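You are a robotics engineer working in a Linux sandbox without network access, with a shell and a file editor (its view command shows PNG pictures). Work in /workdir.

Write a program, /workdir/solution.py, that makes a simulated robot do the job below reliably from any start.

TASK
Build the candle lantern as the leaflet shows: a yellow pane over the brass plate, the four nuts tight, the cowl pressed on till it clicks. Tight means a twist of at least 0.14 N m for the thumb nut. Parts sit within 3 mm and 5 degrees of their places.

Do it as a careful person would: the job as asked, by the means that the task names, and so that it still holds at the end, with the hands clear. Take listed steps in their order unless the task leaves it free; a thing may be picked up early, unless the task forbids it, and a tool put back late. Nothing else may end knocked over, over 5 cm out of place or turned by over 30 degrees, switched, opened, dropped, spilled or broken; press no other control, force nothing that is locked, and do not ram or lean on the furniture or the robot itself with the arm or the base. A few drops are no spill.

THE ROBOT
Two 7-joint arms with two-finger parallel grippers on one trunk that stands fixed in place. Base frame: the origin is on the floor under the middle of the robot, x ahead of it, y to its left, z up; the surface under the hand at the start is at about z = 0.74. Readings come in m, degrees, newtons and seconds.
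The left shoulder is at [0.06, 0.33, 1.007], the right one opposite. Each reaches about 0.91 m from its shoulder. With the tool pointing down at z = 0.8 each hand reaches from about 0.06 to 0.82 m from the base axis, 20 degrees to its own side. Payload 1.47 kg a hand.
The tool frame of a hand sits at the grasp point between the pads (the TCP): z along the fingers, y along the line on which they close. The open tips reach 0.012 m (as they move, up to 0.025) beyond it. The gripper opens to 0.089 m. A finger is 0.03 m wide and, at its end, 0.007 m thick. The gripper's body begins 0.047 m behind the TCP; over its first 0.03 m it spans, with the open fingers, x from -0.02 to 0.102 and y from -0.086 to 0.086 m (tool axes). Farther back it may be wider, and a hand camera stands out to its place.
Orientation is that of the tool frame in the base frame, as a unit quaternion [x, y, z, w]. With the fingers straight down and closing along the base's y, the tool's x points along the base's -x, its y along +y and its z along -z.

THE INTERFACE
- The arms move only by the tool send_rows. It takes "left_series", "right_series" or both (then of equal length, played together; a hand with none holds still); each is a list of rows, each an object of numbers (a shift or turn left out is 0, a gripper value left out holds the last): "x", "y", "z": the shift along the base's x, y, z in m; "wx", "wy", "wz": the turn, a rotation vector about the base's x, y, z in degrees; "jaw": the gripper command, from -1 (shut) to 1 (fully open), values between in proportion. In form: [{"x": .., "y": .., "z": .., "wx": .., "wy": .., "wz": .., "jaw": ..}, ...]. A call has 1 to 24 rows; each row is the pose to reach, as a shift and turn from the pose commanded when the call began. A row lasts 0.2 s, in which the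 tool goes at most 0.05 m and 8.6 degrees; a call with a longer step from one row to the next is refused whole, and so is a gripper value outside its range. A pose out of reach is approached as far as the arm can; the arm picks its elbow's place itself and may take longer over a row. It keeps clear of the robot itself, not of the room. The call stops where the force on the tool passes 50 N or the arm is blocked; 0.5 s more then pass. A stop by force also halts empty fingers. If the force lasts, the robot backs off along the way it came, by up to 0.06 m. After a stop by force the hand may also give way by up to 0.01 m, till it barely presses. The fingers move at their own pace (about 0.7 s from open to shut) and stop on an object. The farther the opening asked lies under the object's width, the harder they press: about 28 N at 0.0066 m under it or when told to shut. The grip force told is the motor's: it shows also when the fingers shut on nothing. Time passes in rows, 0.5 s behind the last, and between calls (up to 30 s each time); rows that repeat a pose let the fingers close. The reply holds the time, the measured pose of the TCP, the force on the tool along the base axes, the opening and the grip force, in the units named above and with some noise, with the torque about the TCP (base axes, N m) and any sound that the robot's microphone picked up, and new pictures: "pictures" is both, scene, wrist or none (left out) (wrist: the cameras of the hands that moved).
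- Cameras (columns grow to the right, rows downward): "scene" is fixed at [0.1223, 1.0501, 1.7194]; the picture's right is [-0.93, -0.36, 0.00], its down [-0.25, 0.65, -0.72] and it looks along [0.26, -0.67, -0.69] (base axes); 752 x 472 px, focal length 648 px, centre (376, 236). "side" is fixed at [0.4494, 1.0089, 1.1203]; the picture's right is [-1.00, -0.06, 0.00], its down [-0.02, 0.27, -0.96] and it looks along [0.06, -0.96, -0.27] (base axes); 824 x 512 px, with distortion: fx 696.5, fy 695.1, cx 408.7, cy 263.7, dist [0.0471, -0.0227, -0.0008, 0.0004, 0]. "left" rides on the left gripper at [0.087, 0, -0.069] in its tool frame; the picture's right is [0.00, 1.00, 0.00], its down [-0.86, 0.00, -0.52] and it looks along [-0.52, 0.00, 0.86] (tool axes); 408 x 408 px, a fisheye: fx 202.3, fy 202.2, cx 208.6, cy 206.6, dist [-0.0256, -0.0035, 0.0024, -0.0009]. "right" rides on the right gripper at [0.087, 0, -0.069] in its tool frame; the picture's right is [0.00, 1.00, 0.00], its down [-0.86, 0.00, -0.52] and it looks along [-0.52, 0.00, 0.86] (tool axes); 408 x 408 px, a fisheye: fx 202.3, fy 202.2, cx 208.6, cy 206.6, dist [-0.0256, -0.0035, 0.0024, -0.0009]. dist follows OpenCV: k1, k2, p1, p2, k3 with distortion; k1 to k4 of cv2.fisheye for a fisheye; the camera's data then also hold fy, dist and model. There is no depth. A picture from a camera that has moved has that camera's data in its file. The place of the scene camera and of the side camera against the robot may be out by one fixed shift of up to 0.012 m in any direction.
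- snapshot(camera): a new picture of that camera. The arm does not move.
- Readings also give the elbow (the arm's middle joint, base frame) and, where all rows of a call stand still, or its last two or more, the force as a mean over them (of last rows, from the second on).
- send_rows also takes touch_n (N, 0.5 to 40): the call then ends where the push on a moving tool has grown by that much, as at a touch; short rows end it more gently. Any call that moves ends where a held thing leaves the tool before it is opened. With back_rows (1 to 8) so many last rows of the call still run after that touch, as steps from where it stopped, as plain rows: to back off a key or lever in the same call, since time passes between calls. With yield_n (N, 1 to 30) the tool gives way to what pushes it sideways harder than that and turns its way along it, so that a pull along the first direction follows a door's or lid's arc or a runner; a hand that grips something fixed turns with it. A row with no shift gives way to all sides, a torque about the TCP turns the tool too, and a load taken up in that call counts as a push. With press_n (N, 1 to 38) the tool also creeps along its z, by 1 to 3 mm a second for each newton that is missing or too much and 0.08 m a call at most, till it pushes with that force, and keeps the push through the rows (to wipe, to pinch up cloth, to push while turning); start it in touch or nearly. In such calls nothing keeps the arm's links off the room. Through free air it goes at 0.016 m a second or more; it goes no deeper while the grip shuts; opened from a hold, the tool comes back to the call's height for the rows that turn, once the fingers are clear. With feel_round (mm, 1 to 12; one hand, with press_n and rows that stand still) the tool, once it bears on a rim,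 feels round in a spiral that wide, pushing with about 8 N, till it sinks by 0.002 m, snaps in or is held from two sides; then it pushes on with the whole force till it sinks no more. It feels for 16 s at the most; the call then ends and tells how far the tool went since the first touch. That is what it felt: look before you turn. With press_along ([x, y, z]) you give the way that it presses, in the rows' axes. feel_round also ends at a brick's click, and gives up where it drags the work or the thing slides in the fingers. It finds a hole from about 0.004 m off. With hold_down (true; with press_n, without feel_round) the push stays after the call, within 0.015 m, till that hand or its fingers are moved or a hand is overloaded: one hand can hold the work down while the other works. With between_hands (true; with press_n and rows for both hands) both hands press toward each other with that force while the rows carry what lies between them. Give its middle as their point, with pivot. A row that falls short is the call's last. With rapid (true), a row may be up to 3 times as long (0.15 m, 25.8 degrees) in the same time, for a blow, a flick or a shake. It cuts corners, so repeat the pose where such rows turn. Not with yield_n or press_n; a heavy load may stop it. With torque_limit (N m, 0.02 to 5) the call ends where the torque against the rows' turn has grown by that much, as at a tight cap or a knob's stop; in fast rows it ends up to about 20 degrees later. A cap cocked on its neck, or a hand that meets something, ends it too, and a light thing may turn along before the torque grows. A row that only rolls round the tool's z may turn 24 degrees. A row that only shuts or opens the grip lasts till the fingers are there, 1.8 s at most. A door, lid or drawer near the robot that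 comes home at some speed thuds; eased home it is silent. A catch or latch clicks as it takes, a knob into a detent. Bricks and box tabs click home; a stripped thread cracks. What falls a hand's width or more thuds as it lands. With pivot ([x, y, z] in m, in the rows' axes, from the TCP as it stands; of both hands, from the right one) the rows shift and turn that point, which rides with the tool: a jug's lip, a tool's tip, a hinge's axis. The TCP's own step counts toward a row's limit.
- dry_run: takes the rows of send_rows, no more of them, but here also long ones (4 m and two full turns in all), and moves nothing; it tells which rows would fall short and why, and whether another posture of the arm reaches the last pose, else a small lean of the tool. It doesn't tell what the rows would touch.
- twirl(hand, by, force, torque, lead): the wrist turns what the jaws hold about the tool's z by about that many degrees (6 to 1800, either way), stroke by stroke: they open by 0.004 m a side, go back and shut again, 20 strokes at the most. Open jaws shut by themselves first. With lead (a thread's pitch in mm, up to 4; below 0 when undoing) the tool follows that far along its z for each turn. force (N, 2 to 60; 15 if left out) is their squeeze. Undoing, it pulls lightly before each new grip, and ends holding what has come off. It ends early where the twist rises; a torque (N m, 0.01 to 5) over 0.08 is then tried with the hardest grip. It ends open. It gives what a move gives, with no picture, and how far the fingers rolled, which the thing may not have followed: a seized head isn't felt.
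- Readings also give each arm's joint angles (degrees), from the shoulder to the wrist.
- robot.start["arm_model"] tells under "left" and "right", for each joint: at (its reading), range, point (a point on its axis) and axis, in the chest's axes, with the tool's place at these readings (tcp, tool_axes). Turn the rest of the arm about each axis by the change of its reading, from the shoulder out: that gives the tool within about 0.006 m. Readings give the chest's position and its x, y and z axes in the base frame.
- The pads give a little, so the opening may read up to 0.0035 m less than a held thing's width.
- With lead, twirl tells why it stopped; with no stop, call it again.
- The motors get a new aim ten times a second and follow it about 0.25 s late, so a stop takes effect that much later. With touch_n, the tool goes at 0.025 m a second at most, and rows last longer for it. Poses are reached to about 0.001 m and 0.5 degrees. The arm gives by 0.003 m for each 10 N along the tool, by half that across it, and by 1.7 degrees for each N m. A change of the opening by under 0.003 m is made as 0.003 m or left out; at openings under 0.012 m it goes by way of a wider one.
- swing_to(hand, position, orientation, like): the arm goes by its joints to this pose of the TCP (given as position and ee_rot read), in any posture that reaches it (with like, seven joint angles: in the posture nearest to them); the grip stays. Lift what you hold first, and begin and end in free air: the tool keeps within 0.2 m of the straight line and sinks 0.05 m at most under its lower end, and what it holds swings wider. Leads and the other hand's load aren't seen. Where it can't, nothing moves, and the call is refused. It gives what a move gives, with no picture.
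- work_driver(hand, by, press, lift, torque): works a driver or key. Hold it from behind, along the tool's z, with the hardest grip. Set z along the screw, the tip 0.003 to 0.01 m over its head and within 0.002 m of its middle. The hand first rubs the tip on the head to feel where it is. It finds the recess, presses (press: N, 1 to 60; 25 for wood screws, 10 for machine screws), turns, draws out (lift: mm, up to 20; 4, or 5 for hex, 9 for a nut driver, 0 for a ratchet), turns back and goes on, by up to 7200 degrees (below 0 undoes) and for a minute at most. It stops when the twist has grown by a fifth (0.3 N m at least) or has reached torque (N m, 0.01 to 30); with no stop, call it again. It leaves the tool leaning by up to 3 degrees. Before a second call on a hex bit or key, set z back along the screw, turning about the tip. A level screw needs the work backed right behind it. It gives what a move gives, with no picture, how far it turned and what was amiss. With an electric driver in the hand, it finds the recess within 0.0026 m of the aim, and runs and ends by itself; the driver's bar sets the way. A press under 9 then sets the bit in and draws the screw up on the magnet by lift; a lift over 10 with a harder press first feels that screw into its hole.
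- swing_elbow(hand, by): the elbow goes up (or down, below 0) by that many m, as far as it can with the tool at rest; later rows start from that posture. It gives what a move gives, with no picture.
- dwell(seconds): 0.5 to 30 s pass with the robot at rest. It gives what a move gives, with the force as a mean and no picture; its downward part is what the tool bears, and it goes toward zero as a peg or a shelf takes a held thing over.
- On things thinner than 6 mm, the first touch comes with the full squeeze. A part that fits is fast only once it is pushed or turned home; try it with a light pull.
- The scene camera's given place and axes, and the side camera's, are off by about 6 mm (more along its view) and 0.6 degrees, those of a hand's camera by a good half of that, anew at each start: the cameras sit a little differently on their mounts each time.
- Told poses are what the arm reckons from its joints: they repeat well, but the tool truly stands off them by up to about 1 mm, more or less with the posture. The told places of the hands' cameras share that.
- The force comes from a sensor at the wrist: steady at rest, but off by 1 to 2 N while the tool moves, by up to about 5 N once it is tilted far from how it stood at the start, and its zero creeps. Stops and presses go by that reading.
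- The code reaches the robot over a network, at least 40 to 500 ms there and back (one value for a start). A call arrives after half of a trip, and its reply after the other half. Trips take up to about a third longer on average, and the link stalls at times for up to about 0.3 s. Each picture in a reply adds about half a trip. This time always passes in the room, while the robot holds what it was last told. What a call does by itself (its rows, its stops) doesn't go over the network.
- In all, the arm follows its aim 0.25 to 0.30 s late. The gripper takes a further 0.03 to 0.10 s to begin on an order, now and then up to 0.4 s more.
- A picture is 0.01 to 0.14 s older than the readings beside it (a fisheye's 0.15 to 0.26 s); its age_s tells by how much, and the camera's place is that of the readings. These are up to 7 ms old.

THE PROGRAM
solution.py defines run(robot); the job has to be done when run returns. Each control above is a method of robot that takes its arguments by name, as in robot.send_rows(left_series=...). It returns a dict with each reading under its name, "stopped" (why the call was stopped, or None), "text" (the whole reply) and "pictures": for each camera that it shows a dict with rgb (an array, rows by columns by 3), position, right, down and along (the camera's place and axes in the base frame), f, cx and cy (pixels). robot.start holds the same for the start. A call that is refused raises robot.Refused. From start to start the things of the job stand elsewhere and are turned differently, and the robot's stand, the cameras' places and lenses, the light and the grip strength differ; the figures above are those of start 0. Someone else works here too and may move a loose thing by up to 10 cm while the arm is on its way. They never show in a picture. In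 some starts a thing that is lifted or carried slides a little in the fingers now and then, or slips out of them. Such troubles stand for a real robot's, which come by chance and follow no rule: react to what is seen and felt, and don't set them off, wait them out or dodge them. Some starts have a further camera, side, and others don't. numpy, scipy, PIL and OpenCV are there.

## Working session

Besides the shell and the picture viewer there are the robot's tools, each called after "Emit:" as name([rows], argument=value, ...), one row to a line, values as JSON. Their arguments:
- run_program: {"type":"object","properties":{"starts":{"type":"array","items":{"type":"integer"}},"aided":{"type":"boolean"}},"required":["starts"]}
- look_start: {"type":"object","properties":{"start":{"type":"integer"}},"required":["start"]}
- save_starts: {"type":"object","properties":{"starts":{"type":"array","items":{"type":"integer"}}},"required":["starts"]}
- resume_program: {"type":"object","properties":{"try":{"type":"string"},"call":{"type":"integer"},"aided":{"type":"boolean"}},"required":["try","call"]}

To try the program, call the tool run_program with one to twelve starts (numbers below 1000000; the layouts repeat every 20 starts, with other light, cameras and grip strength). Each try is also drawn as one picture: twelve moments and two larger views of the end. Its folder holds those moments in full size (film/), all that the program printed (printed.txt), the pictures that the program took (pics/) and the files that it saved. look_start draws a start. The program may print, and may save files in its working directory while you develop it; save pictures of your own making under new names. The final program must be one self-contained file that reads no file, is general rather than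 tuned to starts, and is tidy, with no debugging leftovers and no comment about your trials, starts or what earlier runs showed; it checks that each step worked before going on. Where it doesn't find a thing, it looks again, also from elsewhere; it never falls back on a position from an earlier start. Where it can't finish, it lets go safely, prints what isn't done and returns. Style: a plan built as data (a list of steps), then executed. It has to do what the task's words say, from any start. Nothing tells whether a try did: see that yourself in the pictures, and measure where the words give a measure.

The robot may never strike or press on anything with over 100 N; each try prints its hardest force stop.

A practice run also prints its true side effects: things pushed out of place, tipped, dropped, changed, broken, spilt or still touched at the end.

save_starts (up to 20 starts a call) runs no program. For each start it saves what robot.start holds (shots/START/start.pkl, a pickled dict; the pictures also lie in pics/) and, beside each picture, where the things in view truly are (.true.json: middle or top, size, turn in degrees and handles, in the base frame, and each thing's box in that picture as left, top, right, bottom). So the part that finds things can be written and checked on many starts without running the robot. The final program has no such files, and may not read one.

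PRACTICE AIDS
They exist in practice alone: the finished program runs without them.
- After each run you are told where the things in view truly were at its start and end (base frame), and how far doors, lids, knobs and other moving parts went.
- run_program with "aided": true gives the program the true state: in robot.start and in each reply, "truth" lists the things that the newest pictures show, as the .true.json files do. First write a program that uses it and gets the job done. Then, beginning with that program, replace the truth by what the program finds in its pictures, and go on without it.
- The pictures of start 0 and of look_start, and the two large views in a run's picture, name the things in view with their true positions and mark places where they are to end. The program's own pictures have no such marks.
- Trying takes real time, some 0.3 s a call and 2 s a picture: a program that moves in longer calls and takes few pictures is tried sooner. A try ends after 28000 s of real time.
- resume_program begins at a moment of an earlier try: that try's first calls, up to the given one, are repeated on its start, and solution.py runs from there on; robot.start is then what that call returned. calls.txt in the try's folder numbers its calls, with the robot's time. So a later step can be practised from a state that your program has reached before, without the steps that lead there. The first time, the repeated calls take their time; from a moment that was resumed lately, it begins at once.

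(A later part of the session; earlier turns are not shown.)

```bash
cd /workdir; sed -n 330,640p src/h_builder.py; cat dev/x4.py; cat dev/t60.py
```

```text
    # Fitting a part to the lantern

    def sight_held(self, view, part):
        """Find the part between the fingers, where it may have slid down."""
        others, down = self.scene(), -view.tool[2, :3]
        slides = np.arange(-12, (part.kind.height - part.kind.tips) / MM, 1.5) * MM
        places = [shifted(part.grasp, *(slide * down)) for slide in slides]
        pixels = pixels_over(view, np.vstack([apply(view.tool @ place, part.shape.corners()) for place in places]), (24, 140))
        edges, tones = [], []
        for part.value in places:
            edges.append(likeness(view, part, others))
            tones.append(tones_on(view, part, others, pixels))
        scores = np.array(edges) + 20 * np.array([(tone - 0.5).sum() for tone in tones]) / (len(tones[np.abs(slides).argmin()]) + 20)
        beside = np.pad(scores, 2, "edge")      # the ends of a part make a sharp peak, its sides do not
        best = int(np.argmax(scores - 0.8 * np.maximum(beside[:-4], beside[4:]) - 0.5 * (np.abs(slides) > 2 * MM) - 20 * np.abs(slides)))
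        slid = abs(slides[best]) > 2 * MM
        part.value = places[best] if slid else part.grasp
        part.expect((0.6 * MM, 0.4 * MM, 2 * MM if slid else 0.6 * MM), (0.12, 0.6 if slid else 0.25, 0.35), inverse(part.value))
        fit([(view, [part])], (), others, (2.5, 1.5, 1.0))
        view.load = [(part.shape, part.place(view))]
        dbg("held", "SLID" if slid else "", round(slides[best] * 1000), (part.value - part.grasp)[:3, 3] * 1000, part)

    def entrance(self, seat, place):
        """Where the place is, going by the tops of the one or two parts that take the new one."""
        hosts = sorted((part for part in self.lantern() if part.kind is seat.host), key=lambda part: apart(part.seat, place))[:2]
        back = inverse(self.base.value)
        tops = [apply(back @ host.value, (0, 0, host.kind.height)) for host in hosts]
        feet = [host.seat[:3, 3] for host in hosts]
        if len(hosts) == 1:
            twist = yaw_of(back @ hosts[0].value @ inverse(hosts[0].seat))
        else:
            twist = math.degrees(np.cross(unit(feet[1] - feet[0]), unit(tops[1] - tops[0]))[2])
        return self.base.value @ pose(*np.mean(tops, 0)[:2], 0, twist) @ pose(*-np.mean(feet, 0)[:2]) @ place

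    def aim(self, hand, seat, place):
        """Bring the held part close over its place; returns the tool's pose with it seated."""
        part, views = hand.held, []
        hover = seat.entry + 6 * MM - place[2, 3]
        for _ in range(5):
            views = views[-1:] + [hand.look()]
            self.sight_held(views[-1], part)
            if not self.sight_lantern(views):
                self.seek_lantern()
                self.travel(hand, self.base.value @ place @ inverse(part.value))
                views = []
                continue
            goal = self.entrance(seat, place) @ inverse(views[-1].slack.value @ shifted(part.value, x=part.kind.parallax))
            shift = goal[:3, 3] - hand.tool[:3, 3]
            dbg("error", shift * 1000, difference(goal, hand.tool)[1])
            if -shift[2] < hover + 0.02 and np.linalg.norm(shift[:2]) < 3 * MM:
                return goal
            hand.move(at_height(goal, max(hand.aim[2, 3], goal[2, 3] + hover)))
            hand.lower([(goal[2, 3] + hover, 0.01)], TOUCH)
        raise Trouble(f"the {part.kind.name} cannot be lined up")

    def insert(self, hand, seat, place):
        """Lower the held part into its place. Where it meets an edge, it is set down beside that, or feels its way."""
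        part = hand.held
        self.travel(hand, self.base.value @ place @ inverse(part.value))
        corners, rim = part.shape.corners(), seat.entry - place[2, 3] - seat.proud
        edge = -math.inf        # the greatest height at which the hand has been stopped

        def sunk():
            """Whether the part is in, allowing for a slide in the fingers that the camera has not shown."""
            short = hand.tool[2, 3] - seated - seat.proud
            dbg("lowered, short", short * 1000, hand.force, hand.torque, bool(hand.stopped))
            return short < np.clip(0.45 * rim, 1.6 * MM, 0.03) or edge - hand.tool[2, 3] > max(rim - 1.5 * MM, 2 * MM)

        for hops, feels in tactics(part.kind):
            goal = self.aim(hand, seat, place)
            foot = apply(part.value, corners[corners[:, 2] < corners[:, 2].min() + 0.1 * MM])
            seated, slid = goal[2, 3], max(0.0, (part.value - part.grasp)[2, 3])
            entry = seated + seat.entry - place[2, 3]
            legs = [(entry + 1.5 * MM, 2 * MM), (entry - 4.5 * MM, 0.7 * MM), (seated + 5 * MM, 0.01), (seated - slid - 4 * MM, 1.5 * MM)]
            for x, y, yaw in hops:
                hand.settle(at_height(goal @ pose(x * MM, y * MM, 0, yaw), max(entry, edge) + 5 * MM), foot)
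                hand.lower(legs, 3.0)
                edge = max(edge, hand.tool[2, 3])
                if feels and not sunk():
                    hand.feel(3 * MM)
                    hand.lower(legs[2:], 3.0)
                if sunk() and (part.kind is not POST or self.find_pocket(hand, seated)):
                    return
                hand.move(at_height(hand.aim, max(entry, edge) + 5 * MM), 0.007)
        raise Trouble(f"the {part.kind.name} does not go in")

    def find_pocket(self, hand, seated):
        """Work a post that is down its rod into the square pocket; seated is the hand's height to be expected then."""
        if -1.2 * MM < hand.tool[2, 3] - seated < 0.8 * MM or hand.feel(1.5 * MM) > 2 * MM:
            return True
        above, plate = shifted(hand.aim, z=5 * MM), None
        for twist in (12.0, 0.0, 2.0, -2.0):        # turned askew, it tells the height of the plate
            hand.move(at_height(hand.aim, above[2, 3]), 0.007)
            hand.move(above @ pose(yaw=twist))
            hand.lower([(above[2, 3] - 12 * MM, MM)], 3.0)
            dbg("lowered, pocket", (hand.tool[2, 3] - seated) * 1000)
            if plate is None:
                plate = hand.tool[2, 3]
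            elif plate - hand.tool[2, 3] > 2 * MM or hand.feel(1.5 * MM) > 2 * MM:
                return True
        return False

    def press(self, hand, force):
        """Push down with this force and ease off again; returns whether there was a click."""
        hand.heard = ""
        hand.lower([(hand.tool[2, 3] - force * 0.9 * MM, 1.5 * MM)], force)
        dbg("pushed", hand.tool[:3, 3] * 1000, hand.force, say(hand.reply))
        for _ in range(6):
            hand.send([shifted(hand.aim, z=max(0.0, hand.force[2]) * 0.4 * MM)] * 2)
            if hand.force[2] < 4.0:
                break
        dbg("pressed", "snap" in hand.heard, hand.force)
        return "snap" in hand.heard

    def confirm(self, hand, part):
        """Look whether the part sits in its place; if that is not plain at once, from all sides."""
        views = [self.look_beside(hand, hand.aim, 0.04)]
        if not self.sight_lantern(views):
            self.seek_lantern()
        share = cover(views, part, self.scene(part))
        dbg("confirm", part, round(share, 2), offset_from(self.base.value @ part.seat, part.value) * S6)
        if part.support > 0.55 and part.support + share > 0.8:
            return
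        views = self.look_around(part.middle)
        self.sight_lantern(views)
        part.expect(3 * MM, 4)
        self.refine(views, [part])
        off = offset_from(self.base.value @ part.seat, part.value)
        dbg("NOTE confirm", part, off * S6)
        if part.support < 0.4 or np.linalg.norm(off[:3]) > 2.8 * MM or np.degrees(np.linalg.norm(off[3:])) > 4:
            raise Lost(f"the {part.kind.name} is not in its place", part)

    def choose(self, seat):
        """A part for the seat and a way to it; the part is first set down nearer if no hand reaches both."""
        def suits(place):
            way = self.ways(Part(seat.kind, place), places)
            return way.cost < 6 and way.hand.reaches(at_height(place @ way.grip.place, self.travel_height(way.grip.place[2, 3])), EASY_REACH)

        for _ in range(3):
            parts, places = self.loose(seat.kind), [self.base.value @ place for place in seat.places()]
            if not parts:
                raise Lost(f"no {seat.kind.name} is to be found")
            way, part = min(((self.ways(part, places), part) for part in parts), key=lambda pair: pair[0].cost)
            if way.hand:
                return way, part
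            part = min(parts, key=lambda part: apart(part.value, self.base.value))
            self.relay(part, suits, range(0, 360, 45))
        raise Trouble(f"no hand can bring the {seat.kind.name} to its place")

    def install(self, seat):
        """See that the seat has its part, and return that."""
        if self.occupant(seat):
            return self.occupant(seat)
        way, part = self.choose(seat)
        place = seat.places()[way.index]
        dbg("STEP", seat.kind.name, "-", "-", way.hand.name, way.cost)
        self.pick(way, part)
        self.insert(way.hand, seat, place)
        if seat.push:
            part.fast = self.press(way.hand, seat.push)
        self.release(way.hand)
        part.seat = shifted(place, z=0.0 if part.fast else seat.proud)
        part.value = self.base.value @ part.seat
        self.confirm(way.hand, part)
        return part

    def go_to(self, part):
        """The way to grip a part on the lantern."""
        way = self.ways(part, [part.value])
        if not way.hand:
            raise Trouble(f"no hand reaches the {part.kind.name}")
        return way

    def tighten(self, seat):
        """Screw the nut down, and see that it then sits in its place."""
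        nut = self.install(seat)
        way = self.go_to(nut)
        before = self.base.value  # dev
        with contextlib.suppress(Lost):         # the pictures will tell whether it is the nut that has moved, or the lantern
            self.screw_down(way.hand, nut, way.grip, seat.place[2, 3])
        self.confirm(way.hand, nut)
        dbg("NOTE nut", nut.fast, offset_from(before, self.base.value)[[0, 1, 5]] * S6[[0, 1, 5]])
        if not nut.fast:
            raise Trouble("the nut is not tight")

    def screw_down(self, hand, nut, grip, lowest):
        """Turn the nut, stroke by stroke, until the twist says that it is tight; lowest is its height then."""
        self.reach_for(hand, nut, grip)
        centre, idle = shifted(hand.aim, z=-nut.seat[2, 3]), []

        def regrip():
            """Go back by eighths of a turn, which brings the pads onto flats again."""
            hand.open(NUT.width + 10 * MM)
            hand.send([shifted(hand.aim, z=5 * MM)] * 2)        # after a push the hand would sink onto the frame
            hand.twist(-45 * ((STROKE - hand.wrist) // 45), 23)
            idle.append(hand.torque[2])
            hand.move(downward(*centre[:2, 3], centre[2, 3] + max(nut.seat[2, 3], lowest + 2 * MM), yaw_of(hand.tool)))
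            idle.append(hand.torque[2])
            self.grasp(hand, nut, grip)

        for _ in range(16):
            regrip()
            start = hand.wrist
            if not nut.fast:
                hand.twist(start + STROKE, 12.6, press_n=HOLD, torque_limit=0.1)
            nut.seat = at_height(nut.seat, max(lowest, nut.seat[2, 3] - PITCH * (start - hand.wrist) / 360))
            if hand.stopped or nut.fast:
                regrip()
                nut.fast = self.draw_up(hand, np.mean(idle[-6:]))
                if nut.fast:
                    nut.seat = at_height(nut.seat, lowest)
                    break
        hand.open(NUT.width + 10 * MM)

    def draw_up(self, hand, idle):
        """Turn on in small steps until a little after the twist, read at rest, is that of a tight nut."""
        twists = []
        gaps = []  # dev
        for _ in range(30):
            hand.send([hand.aim @ pose(yaw=angle) for angle in (1, 2, 3, 3)], press_n=HOLD)
            twists.append(hand.torque[2] - idle)
            gaps.append(hand.gap)  # dev
            if len(twists) > 4 and np.mean(twists[-5:-2]) > TWIST:
                dbg("drawn", " ".join(f"{t * 100:.0f}/{g * 1000 - 20:.1f}" for t, g in zip(twists, gaps)))
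                return True
        dbg("drawn NOT", " ".join(f"{t * 100:.0f}/{g * 1000 - 20:.1f}" for t, g in zip(twists, gaps)))
        return False

    def click(self, seat):
        """If the cowl has not clicked in the fingers, push it home with the fingertips on its dome."""
        cowl = self.install(seat)
        if cowl.fast:
            return
        way = self.go_to(cowl)
        hand = way.hand
        self.travel(hand, cowl.value @ way.grip.place, jaw=-1.0)
        self.sight([hand.look()], cowl, 2 * MM)
        goal = at_height(cowl.value @ way.grip.place, cowl.top + tip_reach(0.0))
        self.travel(hand, goal)
        hand.lower([(goal[2, 3] + 8 * MM, 0.01), (goal[2, 3] - 0.012, MM)], TOUCH)
        cowl.fast = self.press(hand, 35)
        if not cowl.fast:
            raise Trouble("the cowl does not click")
        cowl.seat = seat.place
        self.confirm(hand, cowl)

    def bring_base(self):
        """See that the hand that serves the racks reaches all over the base."""
        rack = np.mean([part.middle for part in self.loose(POST, *PANES)], 0)
        hand = min(self.hands, key=lambda hand: math.dist(hand.shoulder, rack))

        def suits(place, limit=EASY_REACH):
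            return all(hand.stretch(downward(*apply(place, (x, y, 0))[:2], self.travel_height(0.08), 0)) < limit for x, y in CORNERS)

        for _ in range(3):
            if BASE in self.missing():
                raise Lost("the base is not to be found")
            base = next(part for part in self.parts if part.kind is BASE)
            if suits(base.value, FULL_REACH - 5 * MM) and not base.astray:
                self.base, base.seat = base, np.eye(4)
                return self.find_plate(base.views)
            self.relay(base, suits, (0,))
        raise Trouble("the base does not stay within reach")

    # Getting over a trouble

    def free(self, hand):
        self.rise(hand)
        if hand.held:
            self.set_aside(hand)

    def recover(self, trouble):
        """Free the hands, and find out afresh what has changed."""
        lost = isinstance(trouble, Lost)
        if lost and trouble.part in self.parts and not any(hand.held is trouble.part for hand in self.hands):
            self.parts.remove(trouble.part)
        for hand in self.hands:
            self.free(hand)
        if lost:
            self.seek(trouble.spot)

    def withdraw(self):
        """Put down whatever is still held, and take the hands clear."""
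        for hand in self.hands:
                self.free(hand)
                self.park(hand)

    def carry_out(self, step):
        """Do the step, and after a trouble put things in order and try again."""
        trouble = None
        for _ in range(8):
            try:
                if trouble:
                    self.recover(trouble)
                self.tidy()
                return step.action(self, *step.arguments)
            except Exception as new:
                dbg("TROUBLE", type(new).__name__, new, "" if isinstance(new, Trouble) else _tb.format_exc())
                print(f"Trouble in step '{step.name}': {new}.")
                trouble = new
        raise trouble

_rng=None
def rng_of(robot):
    global _rng
    if _rng is None: _rng=np.random.default_rng(int(abs(robot.start['left_position'][0])*1e5)+int(abs(robot.start['right_position'][1])*1e4)+int(np.asarray(robot.start['pictures']['scene']['rgb']).sum())%1000)
    return _rng
def _drop(b,hand,seat,place,tilt=0.7):
    rng,part=rng_of(b.robot),hand.held
    b.park(b.other(hand))
    goal=at_height(b.base.value@place@inverse(part.value),hand.aim[2,3])
    if seat.kind in (NUT,HOOD,COWL,DISH,CANDLE) and rng.random()<tilt:
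        hand.send(hand.line(hand.aim,shifted(hand.aim,z=0.03)@turn([0,-rng.uniform(35,60),0]),0.04)); goal=compose(hand.aim[:3,:3],goal[:3,3]+[0,0,0.03])
    path=hand.line(hand.aim,goal,0.04)[:20]; n=int(rng.integers(0,max(1,len(path)*2//3)))
    rows=[dict(zip(("x","y","z","wx","wy","wz"),np.concatenate(difference(g,hand.aim)).tolist())) for g in path[:n+2]]
    for r in rows[n:]: r['jaw']=jaw_for(part.kind.width+0.02)
    hand.held=None
    hand.read(b.robot.send_rows(**{hand.name+'_series':rows+rows[-1:]*2}))
    hand.move(unleaned(hand.tool))
    dbg('DROP made',part.kind.name,hand.tool[:3,3])
    raise Lost(f"made drop of {part.kind.name}",part,hand.tool[:3,3])

_insert=Builder.insert; _seen=set()
def _ins(b,hand,seat,place):
    if id(seat) not in _seen:
        _seen.add(id(seat))
        if rng_of(b.robot).random()<0.3: _drop(b,hand,seat,place,0.4)
    _insert(b,hand,seat,place)
Builder.insert=_ins
"""replay the close hunts of the logs: margins between hypotheses"""
exec(open('/workdir/dev/eng.py').read().replace("exec(open(f).read())","exec(open(f).read().replace('            found.append(part)\\n    part = max','            found.append(part); part.share=share\\n    global FOUND; FOUND=found\\n    part = max'))"))
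import re, multiprocessing as mp
def one(d):
    rn=d.split('/')[-1]; out=[]
    hs=[(int(m.group(1)),m.group(2),np.array([float(x) for x in m.group(3).split()])/1000,m.group(4)) for l in open(d+'/dbg.txt') for m in [re.match(r'(\d+): NOTE hunt \[([a-z ]+) \[([-\d. ]+)\].* tilt (\d+)',l)] if m and m.group(2) in sys.argv[1].split(',')]
    if not hs: return out
    L=load(rn); S=states(rn)
    for a,b in zip(hs,hs[1:]):
        if a[1]==b[1] and 0<b[0]-a[0]<18 and math.dist(a[2],b[2])<0.05:
            st=max((s for s in S.values() if s['call']<=a[0]),key=lambda s:s['call'])
            M={h:Unknown(m[0],4*MM,0.4) for h,m in zip(('left','right'),st['hands'])}
            known=[Part(KINDS[n],v) for n,v,s in st['parts'] if n!=a[1] or s is not None]
            idx=[i for i in range(a[0]-16,b[0]+1) if L[i][0]=='snapshot'][-8:]
            p=hunt([logview(L,i,M) for i in idx],KINDS[a[1]],known,area_around(b[2],0.1),st.get('table',SEARCH_AREA))
            rate=lambda q:q.rating*(1 if steady(q,scene_of(known)) else 0.8)
            other=max((q for q in FOUND if q.value[:3,2]@p.value[:3,2]<0.7),key=rate,default=p)
            out.append(f"{rn[:3]}_{startof(d)}:{b[0]} {a[1]} was {b[3]} now {tilt_of(p.value):.0f} {rate(p):.2f} / {tilt_of(other.value):.0f} {rate(other):.2f}")
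    return out
if __name__=='__main__':
    with mp.Pool(2) as p:
        for o in p.map(one,[d for a in sys.argv[2:] for d in sorted(glob.glob(f'/workdir/runs/{a}*'))]):
            for l in o: print(l)
```

```bash
cd /workdir; cat dev/t59.py; cat dev/eng.py; grep -l "hunt \[dish" runs/*/dbg.txt; grep -h "hunt \[dish" runs/*/dbg.txt | head -60; cat dev/harness.py
```

```text
exec(open('/workdir/dev/eng.py').read())
D=pickle.load(open('/tmp/marks.pkl','rb')); n=0; ob=[]
for rn,i,k,s,vd in D:
    v=View.__new__(View); v.__dict__=vd; v.rgb=v.rgb.astype(np.float32); K=KINDS[k]
    p=Part(K,pose(*s)@(FLIP if s[2]>0.755 else np.eye(4))); ob.append(unit(v.eye-np.r_[p.middle[:2],p.top])[2])
    if wrong_way_up(v,p): print(rn[4:],i,k,round(s[2],3),end=' | ')
print(np.percentile(ob,[0,5,50,100]))
import pickle,json,glob,sys,time
def dbg(*a): pass
S6=None
for f in sorted(glob.glob('/workdir/src/*.py')): exec(open(f).read())
S6=np.array([1e3,1e3,1e3,57.3,57.3,57.3])
np.set_printoptions(suppress=True,precision=2,linewidth=200)
def load(run): return pickle.load(open(glob.glob(f'/workdir/runs/{run}*/log.pkl')[0],'rb'))
def logview(L,i,mount,hand=None):
    r=L[i][2]; hand=hand or [h for h in r['pictures'] if h in('left','right')][0]; p=r['pictures'][hand]
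    j=i
    while hand+'_position' not in L[j][2]: j-=1
    axes=Rotation.from_matrix(np.c_[p['right'],p['down'],p['along']]).as_matrix()
    return View(p,compose(axes@MOUNT[:3,:3].T,L[j][2][hand+'_position']),mount[hand] if isinstance(mount,dict) else mount,L[j][2][hand+'_finger_gap'])
def raw(L,i,box=None,size=500):
    r=L[i][2]; im=np.asarray(list(r['pictures'].values())[0]['rgb'])[:,:,::-1]
    if box: im=im[box[1]-box[2]:box[1]+box[2],box[0]-box[2]:box[0]+box[2]]
    im=cv2.resize(im,(size,size),interpolation=cv2.INTER_CUBIC); cv2.putText(im,str(i),(5,20),0,0.6,(255,255,255),2); return im
def draw(view,bodies,others=(),k=3,crop=True,size=None):
    im=cv2.resize(view.rgb[:,:,::-1],None,fx=k,fy=k,interpolation=cv2.INTER_CUBIC).clip(0,255).astype(np.uint8); allp=[]
    for e in edges_of(view,bodies,others):
        px=e.locate()[1]; allp.append(px)
        for p,b in zip(px,e.border):
            q=np.round((p+0.5)*k-0.5).astype(int); cv2.circle(im,(int(q[0]),int(q[1])),0 if k<5 else 1,(0,255,0) if b else (255,255,0),-1)
    if crop and allp:
        a=np.vstack(allp); c=(a.min(0)+a.max(0))/2; r=(a.max(0)-a.min(0)).max()/2+8
        x0,y0=np.maximum((c-r)*k,0).astype(int); im=im[y0:y0+int(2*r*k),x0:x0+int(2*r*k)]
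    return cv2.resize(im,(size,size),interpolation=cv2.INTER_CUBIC) if size else im
def sheet(ims,cols,name='a'):
    h=max(i.shape[0] for i in ims); w=max(i.shape[1] for i in ims); rows=-(-len(ims)//cols)
    S=np.zeros((rows*h,cols*w,3),np.uint8)
    for n,i in enumerate(ims): S[n//cols*h:n//cols*h+i.shape[0],n%cols*w:n%cols*w+i.shape[1]]=i
    cv2.imwrite(f'/workdir/dev/{name}.png',S)
KINDS={k.name:k for k in list(globals().values()) if isinstance(k,Kind)}
def states(run): return pickle.load(open(glob.glob(f'/workdir/runs/{run}*/states.pkl')[0],'rb'))
def _fmt(a):
    if isinstance(a,Body):
        return f"[{getattr(getattr(a,'kind',None),'name','')} {(a.value[:3,3]*1000).round(2)} yaw {yaw_of(a.value):.2f} n {(a.value[:2,2]*57.3).round(2)} sup {a.support:.2f}/{a.count}]"
    if isinstance(a,float): return f"{a:.4g}"
    return str(a)
def show(*a): print(" ".join(_fmt(x) for x in a))
TN={'lantern base':'base','candle dish':'dish','stub candle':'candle','grooved post':'post','yellow pane':'yellow pane','teal pane':'teal pane','top frame':'frame','copper hood':'hood','thumb nut':'nut'}
def truth(start):
    out={}
    for f in glob.glob(f'/workdir/shots/{start%20}/pics/*.true.json'):
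        for t in json.load(open(f))['things']:
            if t['name'] in TN: out[(t['name'],*t['centre'])]=(KINDS[TN[t['name']]],pose(*t['centre'][:2],t['foot_top_z'][0],t['yaw']))
    return list(out.values())
def survey_views(d):
    L=pickle.load(open(d+'/log.pkl','rb')); M={h:Unknown(MOUNT,4*MM,0.4) for h in('left','right')}
    return [logview(L,i,M) for i in range(1,len(L)) if L[i][0]=='snapshot'],M
SURVEYS=sorted(glob.glob('/workdir/runs/013_*')+glob.glob('/workdir/runs/006_*'))
def startof(d): return int(d.split('start')[-1])
runs/021_start73/dbg.txt
runs/021_start76/dbg.txt
runs/023_start84/dbg.txt
runs/023_start85/dbg.txt
runs/023_start86/dbg.txt
runs/024_start110/dbg.txt
runs/028_start152/dbg.txt
runs/036_start270/dbg.txt
runs/036_start274/dbg.txt
runs/037_start305/dbg.txt
47: NOTE hunt [dish [353.55 129.03 740.06] yaw -46.18 n [-0.01 -0.  ] sup 0.67/267] tilt 0 0.64 13.6 0.9919
56: NOTE hunt [dish [353.63 128.97 739.98] yaw 97.51 n [-0.01  0.  ] sup 0.71/508] tilt 0 0.7 29.5 0.9982
177: NOTE hunt [dish [517.71 191.74 740.  ] yaw 14.46 n [-0.01  0.01] sup 0.75/273] tilt 0 0.73 13.2 0.9929
186: NOTE hunt [dish [517.46 191.61 739.96] yaw 15.88 n [-0.01 -0.01] sup 0.74/495] tilt 0 0.72 28.9 0.9917
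215: NOTE hunt [dish [517.94 191.52 756.21] yaw -6.99 n [ 0. -0.] sup 0.79/109] tilt 180 0.69 4.1 0
224: NOTE hunt [dish [517.61 191.44 756.2 ] yaw 45.67 n [-0. -0.] sup 0.73/191] tilt 180 0.68 9.4 0
247: NOTE hunt [dish [517.83 192.3  740.  ] yaw -38.53 n [-0.01 -0.  ] sup 0.76/208] tilt 0 0.74 9.8 0.97
256: NOTE hunt [dish [517.47 191.89 739.82] yaw 20.34 n [-0.01 -0.01] sup 0.76/461] tilt 0 0.74 25.2 0.9876
84: NOTE hunt [dish [373.68  94.02 756.35] yaw 16.59 n [ 0. -0.] sup 0.68/261] tilt 180 0.61 13.3 0
94: NOTE hunt [dish [373.9   93.9  739.85] yaw -63.57 n [-0.   -0.01] sup 0.71/531] tilt 0 0.69 29.8 0.9994
57: NOTE hunt [dish [385.76 135.56 763.12] yaw -4.91 n [-17.27   1.48] sup 0.91/212] tilt 162 0.79 13.4 0
67: NOTE hunt [dish [386.07 135.41 762.82] yaw -3.87 n [-19.4    1.31] sup 0.90/316] tilt 160 0.79 27.9 0
82: NOTE hunt [dish [389.32 127.82 761.91] yaw -2.50 n [-15.99   0.7 ] sup 0.88/242] tilt 164 0.78 15.8 0
93: NOTE hunt [dish [389.28 127.87 761.76] yaw 0.57 n [-16.28  -0.16] sup 0.89/357] tilt 163 0.77 32.9 0
105: NOTE hunt [dish [389.43 127.75 761.98] yaw -3.46 n [-15.67   0.95] sup 0.93/243] tilt 164 0.82 15.8 0
115: NOTE hunt [dish [389.48 127.6  761.83] yaw -1.62 n [-15.78   0.45] sup 0.90/328] tilt 164 0.78 32.8 0
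133: NOTE hunt [dish [388.9  127.77 762.18] yaw -0.45 n [-15.61   0.12] sup 0.90/242] tilt 164 0.8 15.1 0
146: NOTE hunt [dish [388.98 127.87 761.81] yaw -1.07 n [-15.39   0.29] sup 0.91/321] tilt 164 0.8 31.2 0
159: NOTE hunt [dish [388.94 127.78 761.72] yaw -2.99 n [-15.81   0.83] sup 0.91/233] tilt 164 0.8 15.2 0
169: NOTE hunt [dish [388.97 127.77 761.6 ] yaw -2.97 n [-15.8    0.82] sup 0.93/314] tilt 164 0.81 31.5 0
184: NOTE hunt [dish [389.2  127.82 762.19] yaw 1.77 n [-16.03  -0.49] sup 0.89/247] tilt 164 0.79 15.7 0
194: NOTE hunt [dish [389.52 128.   761.86] yaw 4.02 n [-17.57  -1.24] sup 0.89/353] tilt 162 0.77 32.8 0
63: NOTE hunt [dish [ 370.78 -101.23  756.38] yaw -29.05 n [-0.01 -0.  ] sup 0.66/262] tilt 180 0.6 13.4 0
76: NOTE hunt [dish [ 370.95 -101.36  739.89] yaw 19.41 n [-0.01 -0.  ] sup 0.70/498] tilt 0 0.68 30.1 0.9993
73: NOTE hunt [dish [415.96 274.66 739.93] yaw 87.98 n [-0.    0.01] sup 0.61/256] tilt 0 0.59 1.09
86: NOTE hunt [dish [416.22 274.9  739.78] yaw 33.15 n [-0.01  0.01] sup 0.69/484] tilt 0 0.68 1.13
47: NOTE hunt [dish [475.16 170.86 740.01] yaw -31.57 n [-0.01  0.  ] sup 0.67/273] tilt 0 0.64 1.12  
57: NOTE hunt [dish [475.23 171.01 739.9 ] yaw 12.12 n [-0.    0.01] sup 0.72/499] tilt 0 0.7 1.15  
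57: NOTE hunt [dish [470.79 221.76 765.1 ] yaw 164.90 n [17.61 -4.75] sup 0.73/222] tilt 161 0.63 1 unsteady 
70: NOTE hunt [dish [470.62 221.77 762.75] yaw -179.29 n [21.03  0.26] sup 0.74/429] tilt 158 0.62 1 unsteady 
89: NOTE hunt [dish [474.22 244.16 762.68] yaw -141.87 n [20.65 16.21] sup 0.65/271] tilt 153 0.56 1.06 unsteady 
99: NOTE hunt [dish [475.72 243.23 762.62] yaw -97.86 n [ 2.79 20.18] sup 0.73/429] tilt 159 0.63 1.07 unsteady 
119: NOTE hunt [dish [496.34 259.88 763.19] yaw 132.63 n [ 15.27 -16.59] sup 0.71/271] tilt 157 0.61 0.99 unsteady 
129: NOTE hunt [dish [500.83 259.72 762.83] yaw 39.47 n [-17.04 -14.03] sup 0.79/413] tilt 157 0.68 0.97 unsteady 
148: NOTE hunt [dish [474.9  269.58 763.54] yaw -125.86 n [12.63 17.48] sup 0.71/270] tilt 158 0.61 1.06 unsteady 
160: NOTE hunt [dish [474.8  269.64 762.19] yaw -132.67 n [13.82 15.  ] sup 0.75/412] tilt 159 0.64 1.05 unsteady 
186: NOTE hunt [dish [387.84 288.59 739.93] yaw 136.05 n [ 0.   -0.01] sup 0.62/270] tilt 0 0.58 1.05  
197: NOTE hunt [dish [388.4  288.85 739.26] yaw -117.41 n [0.01 0.  ] sup 0.46/494] tilt 0 0.42 1.08  swapped
211: NOTE hunt [dish [389.87 286.3  763.63] yaw -48.24 n [-12.79  14.33] sup 0.63/286] tilt 160 0.55 1.07 unsteady 
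223: NOTE hunt [dish [390.45 288.51 762.75] yaw -0.25 n [-17.67   0.08] sup 0.73/428] tilt 162 0.62 1.08 unsteady 
243: NOTE hunt [dish [382.75 267.64 763.38] yaw 46.47 n [-17.  -17.9] sup 0.65/272] tilt 154 0.56 1.08 unsteady 
255: NOTE hunt [dish [382.74 264.59 762.83] yaw -23.15 n [-16.22   6.94] sup 0.76/433] tilt 162 0.65 1.08 unsteady 
276: NOTE hunt [dish [383.23 287.69 763.51] yaw -60.77 n [-9.63 17.2 ] sup 0.64/267] tilt 160 0.56 1.04 unsteady 
288: NOTE hunt [dish [383.86 291.77 762.77] yaw 33.43 n [-15.09  -9.96] sup 0.73/433] tilt 162 0.63 1.06 unsteady 
118: NOTE hunt [dish [550.34 -14.43 772.36] yaw -21.33 n [-0.  0.] sup 0.75/283] tilt 180 0.69 1.15  
128: NOTE hunt [dish [550.52 -14.43 772.32] yaw -21.33 n [-0.    0.01] sup 0.73/419] tilt 180 0.67 1.06  
219: NOTE hunt [dish [550.   -14.64 772.05] yaw 91.93 n [ 0. -0.] sup 0.88/288] tilt 180 0.82 1.3  
229: NOTE hunt [dish [550.2  -14.74 772.03] yaw -121.68 n [-0.  0.] sup 0.92/415] tilt 180 0.85 1.28  
50: NOTE hunt [dish [372.54 -45.32 739.94] yaw -65.76 n [-0.    0.01] sup 0.75/264] tilt 0 0.73 1.17  
60: NOTE hunt [dish [372.31 -45.46 739.82] yaw -174.63 n [-0.    0.01] sup 0.73/498] tilt 0 0.72 1.17  

import pickle as _pk, time as _tm, traceback as _tb
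S6=np.array([1e3,1e3,1e3,57.3,57.3,57.3])
_LOG=[]
def _fmt(a):
    if isinstance(a,Body):
        return f"[{getattr(getattr(a,'kind',None),'name','')} {(a.value[:3,3]*1000).round(2)} yaw {yaw_of(a.value):.2f} n {(a.value[:2,2]*57.3).round(2)} sup {a.support:.2f}/{a.count}]"
    if isinstance(a,float): return f"{a:.4g}"
    return str(a)
def dbg(*a): _LOG.append(f"{REC.n if REC else 0}: "+" ".join(_fmt(x) for x in a))
def say(r): return [l for l in r['text'].split('\n') if not l.startswith(('left_','right_','chest','t:')) and 'joints allow' not in l]
_STATES={}
def keep(b,i):
    _STATES[i]=dict(call=REC.n,parts=[(p.kind.name,p.value,p.seat) for p in b.parts],table=b.table,field=b.field,hands=[(h.mount.value,h.aim) for h in b.hands],start={k:REC.start[k] for k in('arm_model','chest position')})
    dbg('KEEP',i)
def restore(b,st):
    K={k.name:k for k in globals().values() if isinstance(k,Kind)}
    b.parts=[]; b.table=st['table']; b.field=st['field']
    for n,v,seat in st['parts']: p=Part(K[n],v); p.seat=seat; b.parts.append(p)
    b.base=next((p for p in b.parts if p.kind is BASE and p.seat is not None),None)
    for h,(m,aim,*_) in zip(b.hands,st['hands']): h.mount.value=m; h.aim=aim
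class _Rec:
    def __init__(s,r): s.r=r; s.start=r.start; s.Refused=r.Refused; s.log=[('start',{},r.start)]; s.n=0
    def __getattr__(s,k):
        f=getattr(s.r,k)
        def g(**kw):
            s.n+=1
            try: r=f(**kw)
            except s.Refused as e:
                s.log.append((k,kw,('refused',str(e)))); raise
            s.log.append((k,kw,r)); return r
        return g
_run=run
STATE=None
REC=None
def run(robot):
    global REC
    np.set_printoptions(suppress=True,precision=2,linewidth=200)
    REC=_Rec(robot); t=_tm.time()
    if STATE: REC.start={**STATE['start'],**REC.start}; REC.n=STATE['call']; REC.log=[('start',{},REC.start)]*(REC.n+1)
    try: _run(REC)
    except Exception: print(_tb.format_exc()[-700:])
    finally:
        _pk.dump(REC.log,open('log.pkl','wb')); _pk.dump(_STATES,open('states.pkl','wb')); open('dbg.txt','w').write("\n".join(_LOG)+"\n"); print('SLID',sum('SLID' in l for l in _LOG),'hops',sum('lowered' in l for l in _LOG),'calls',REC.n,'real',round(_tm.time()-t),'cpu',round(_tm.process_time()))
```

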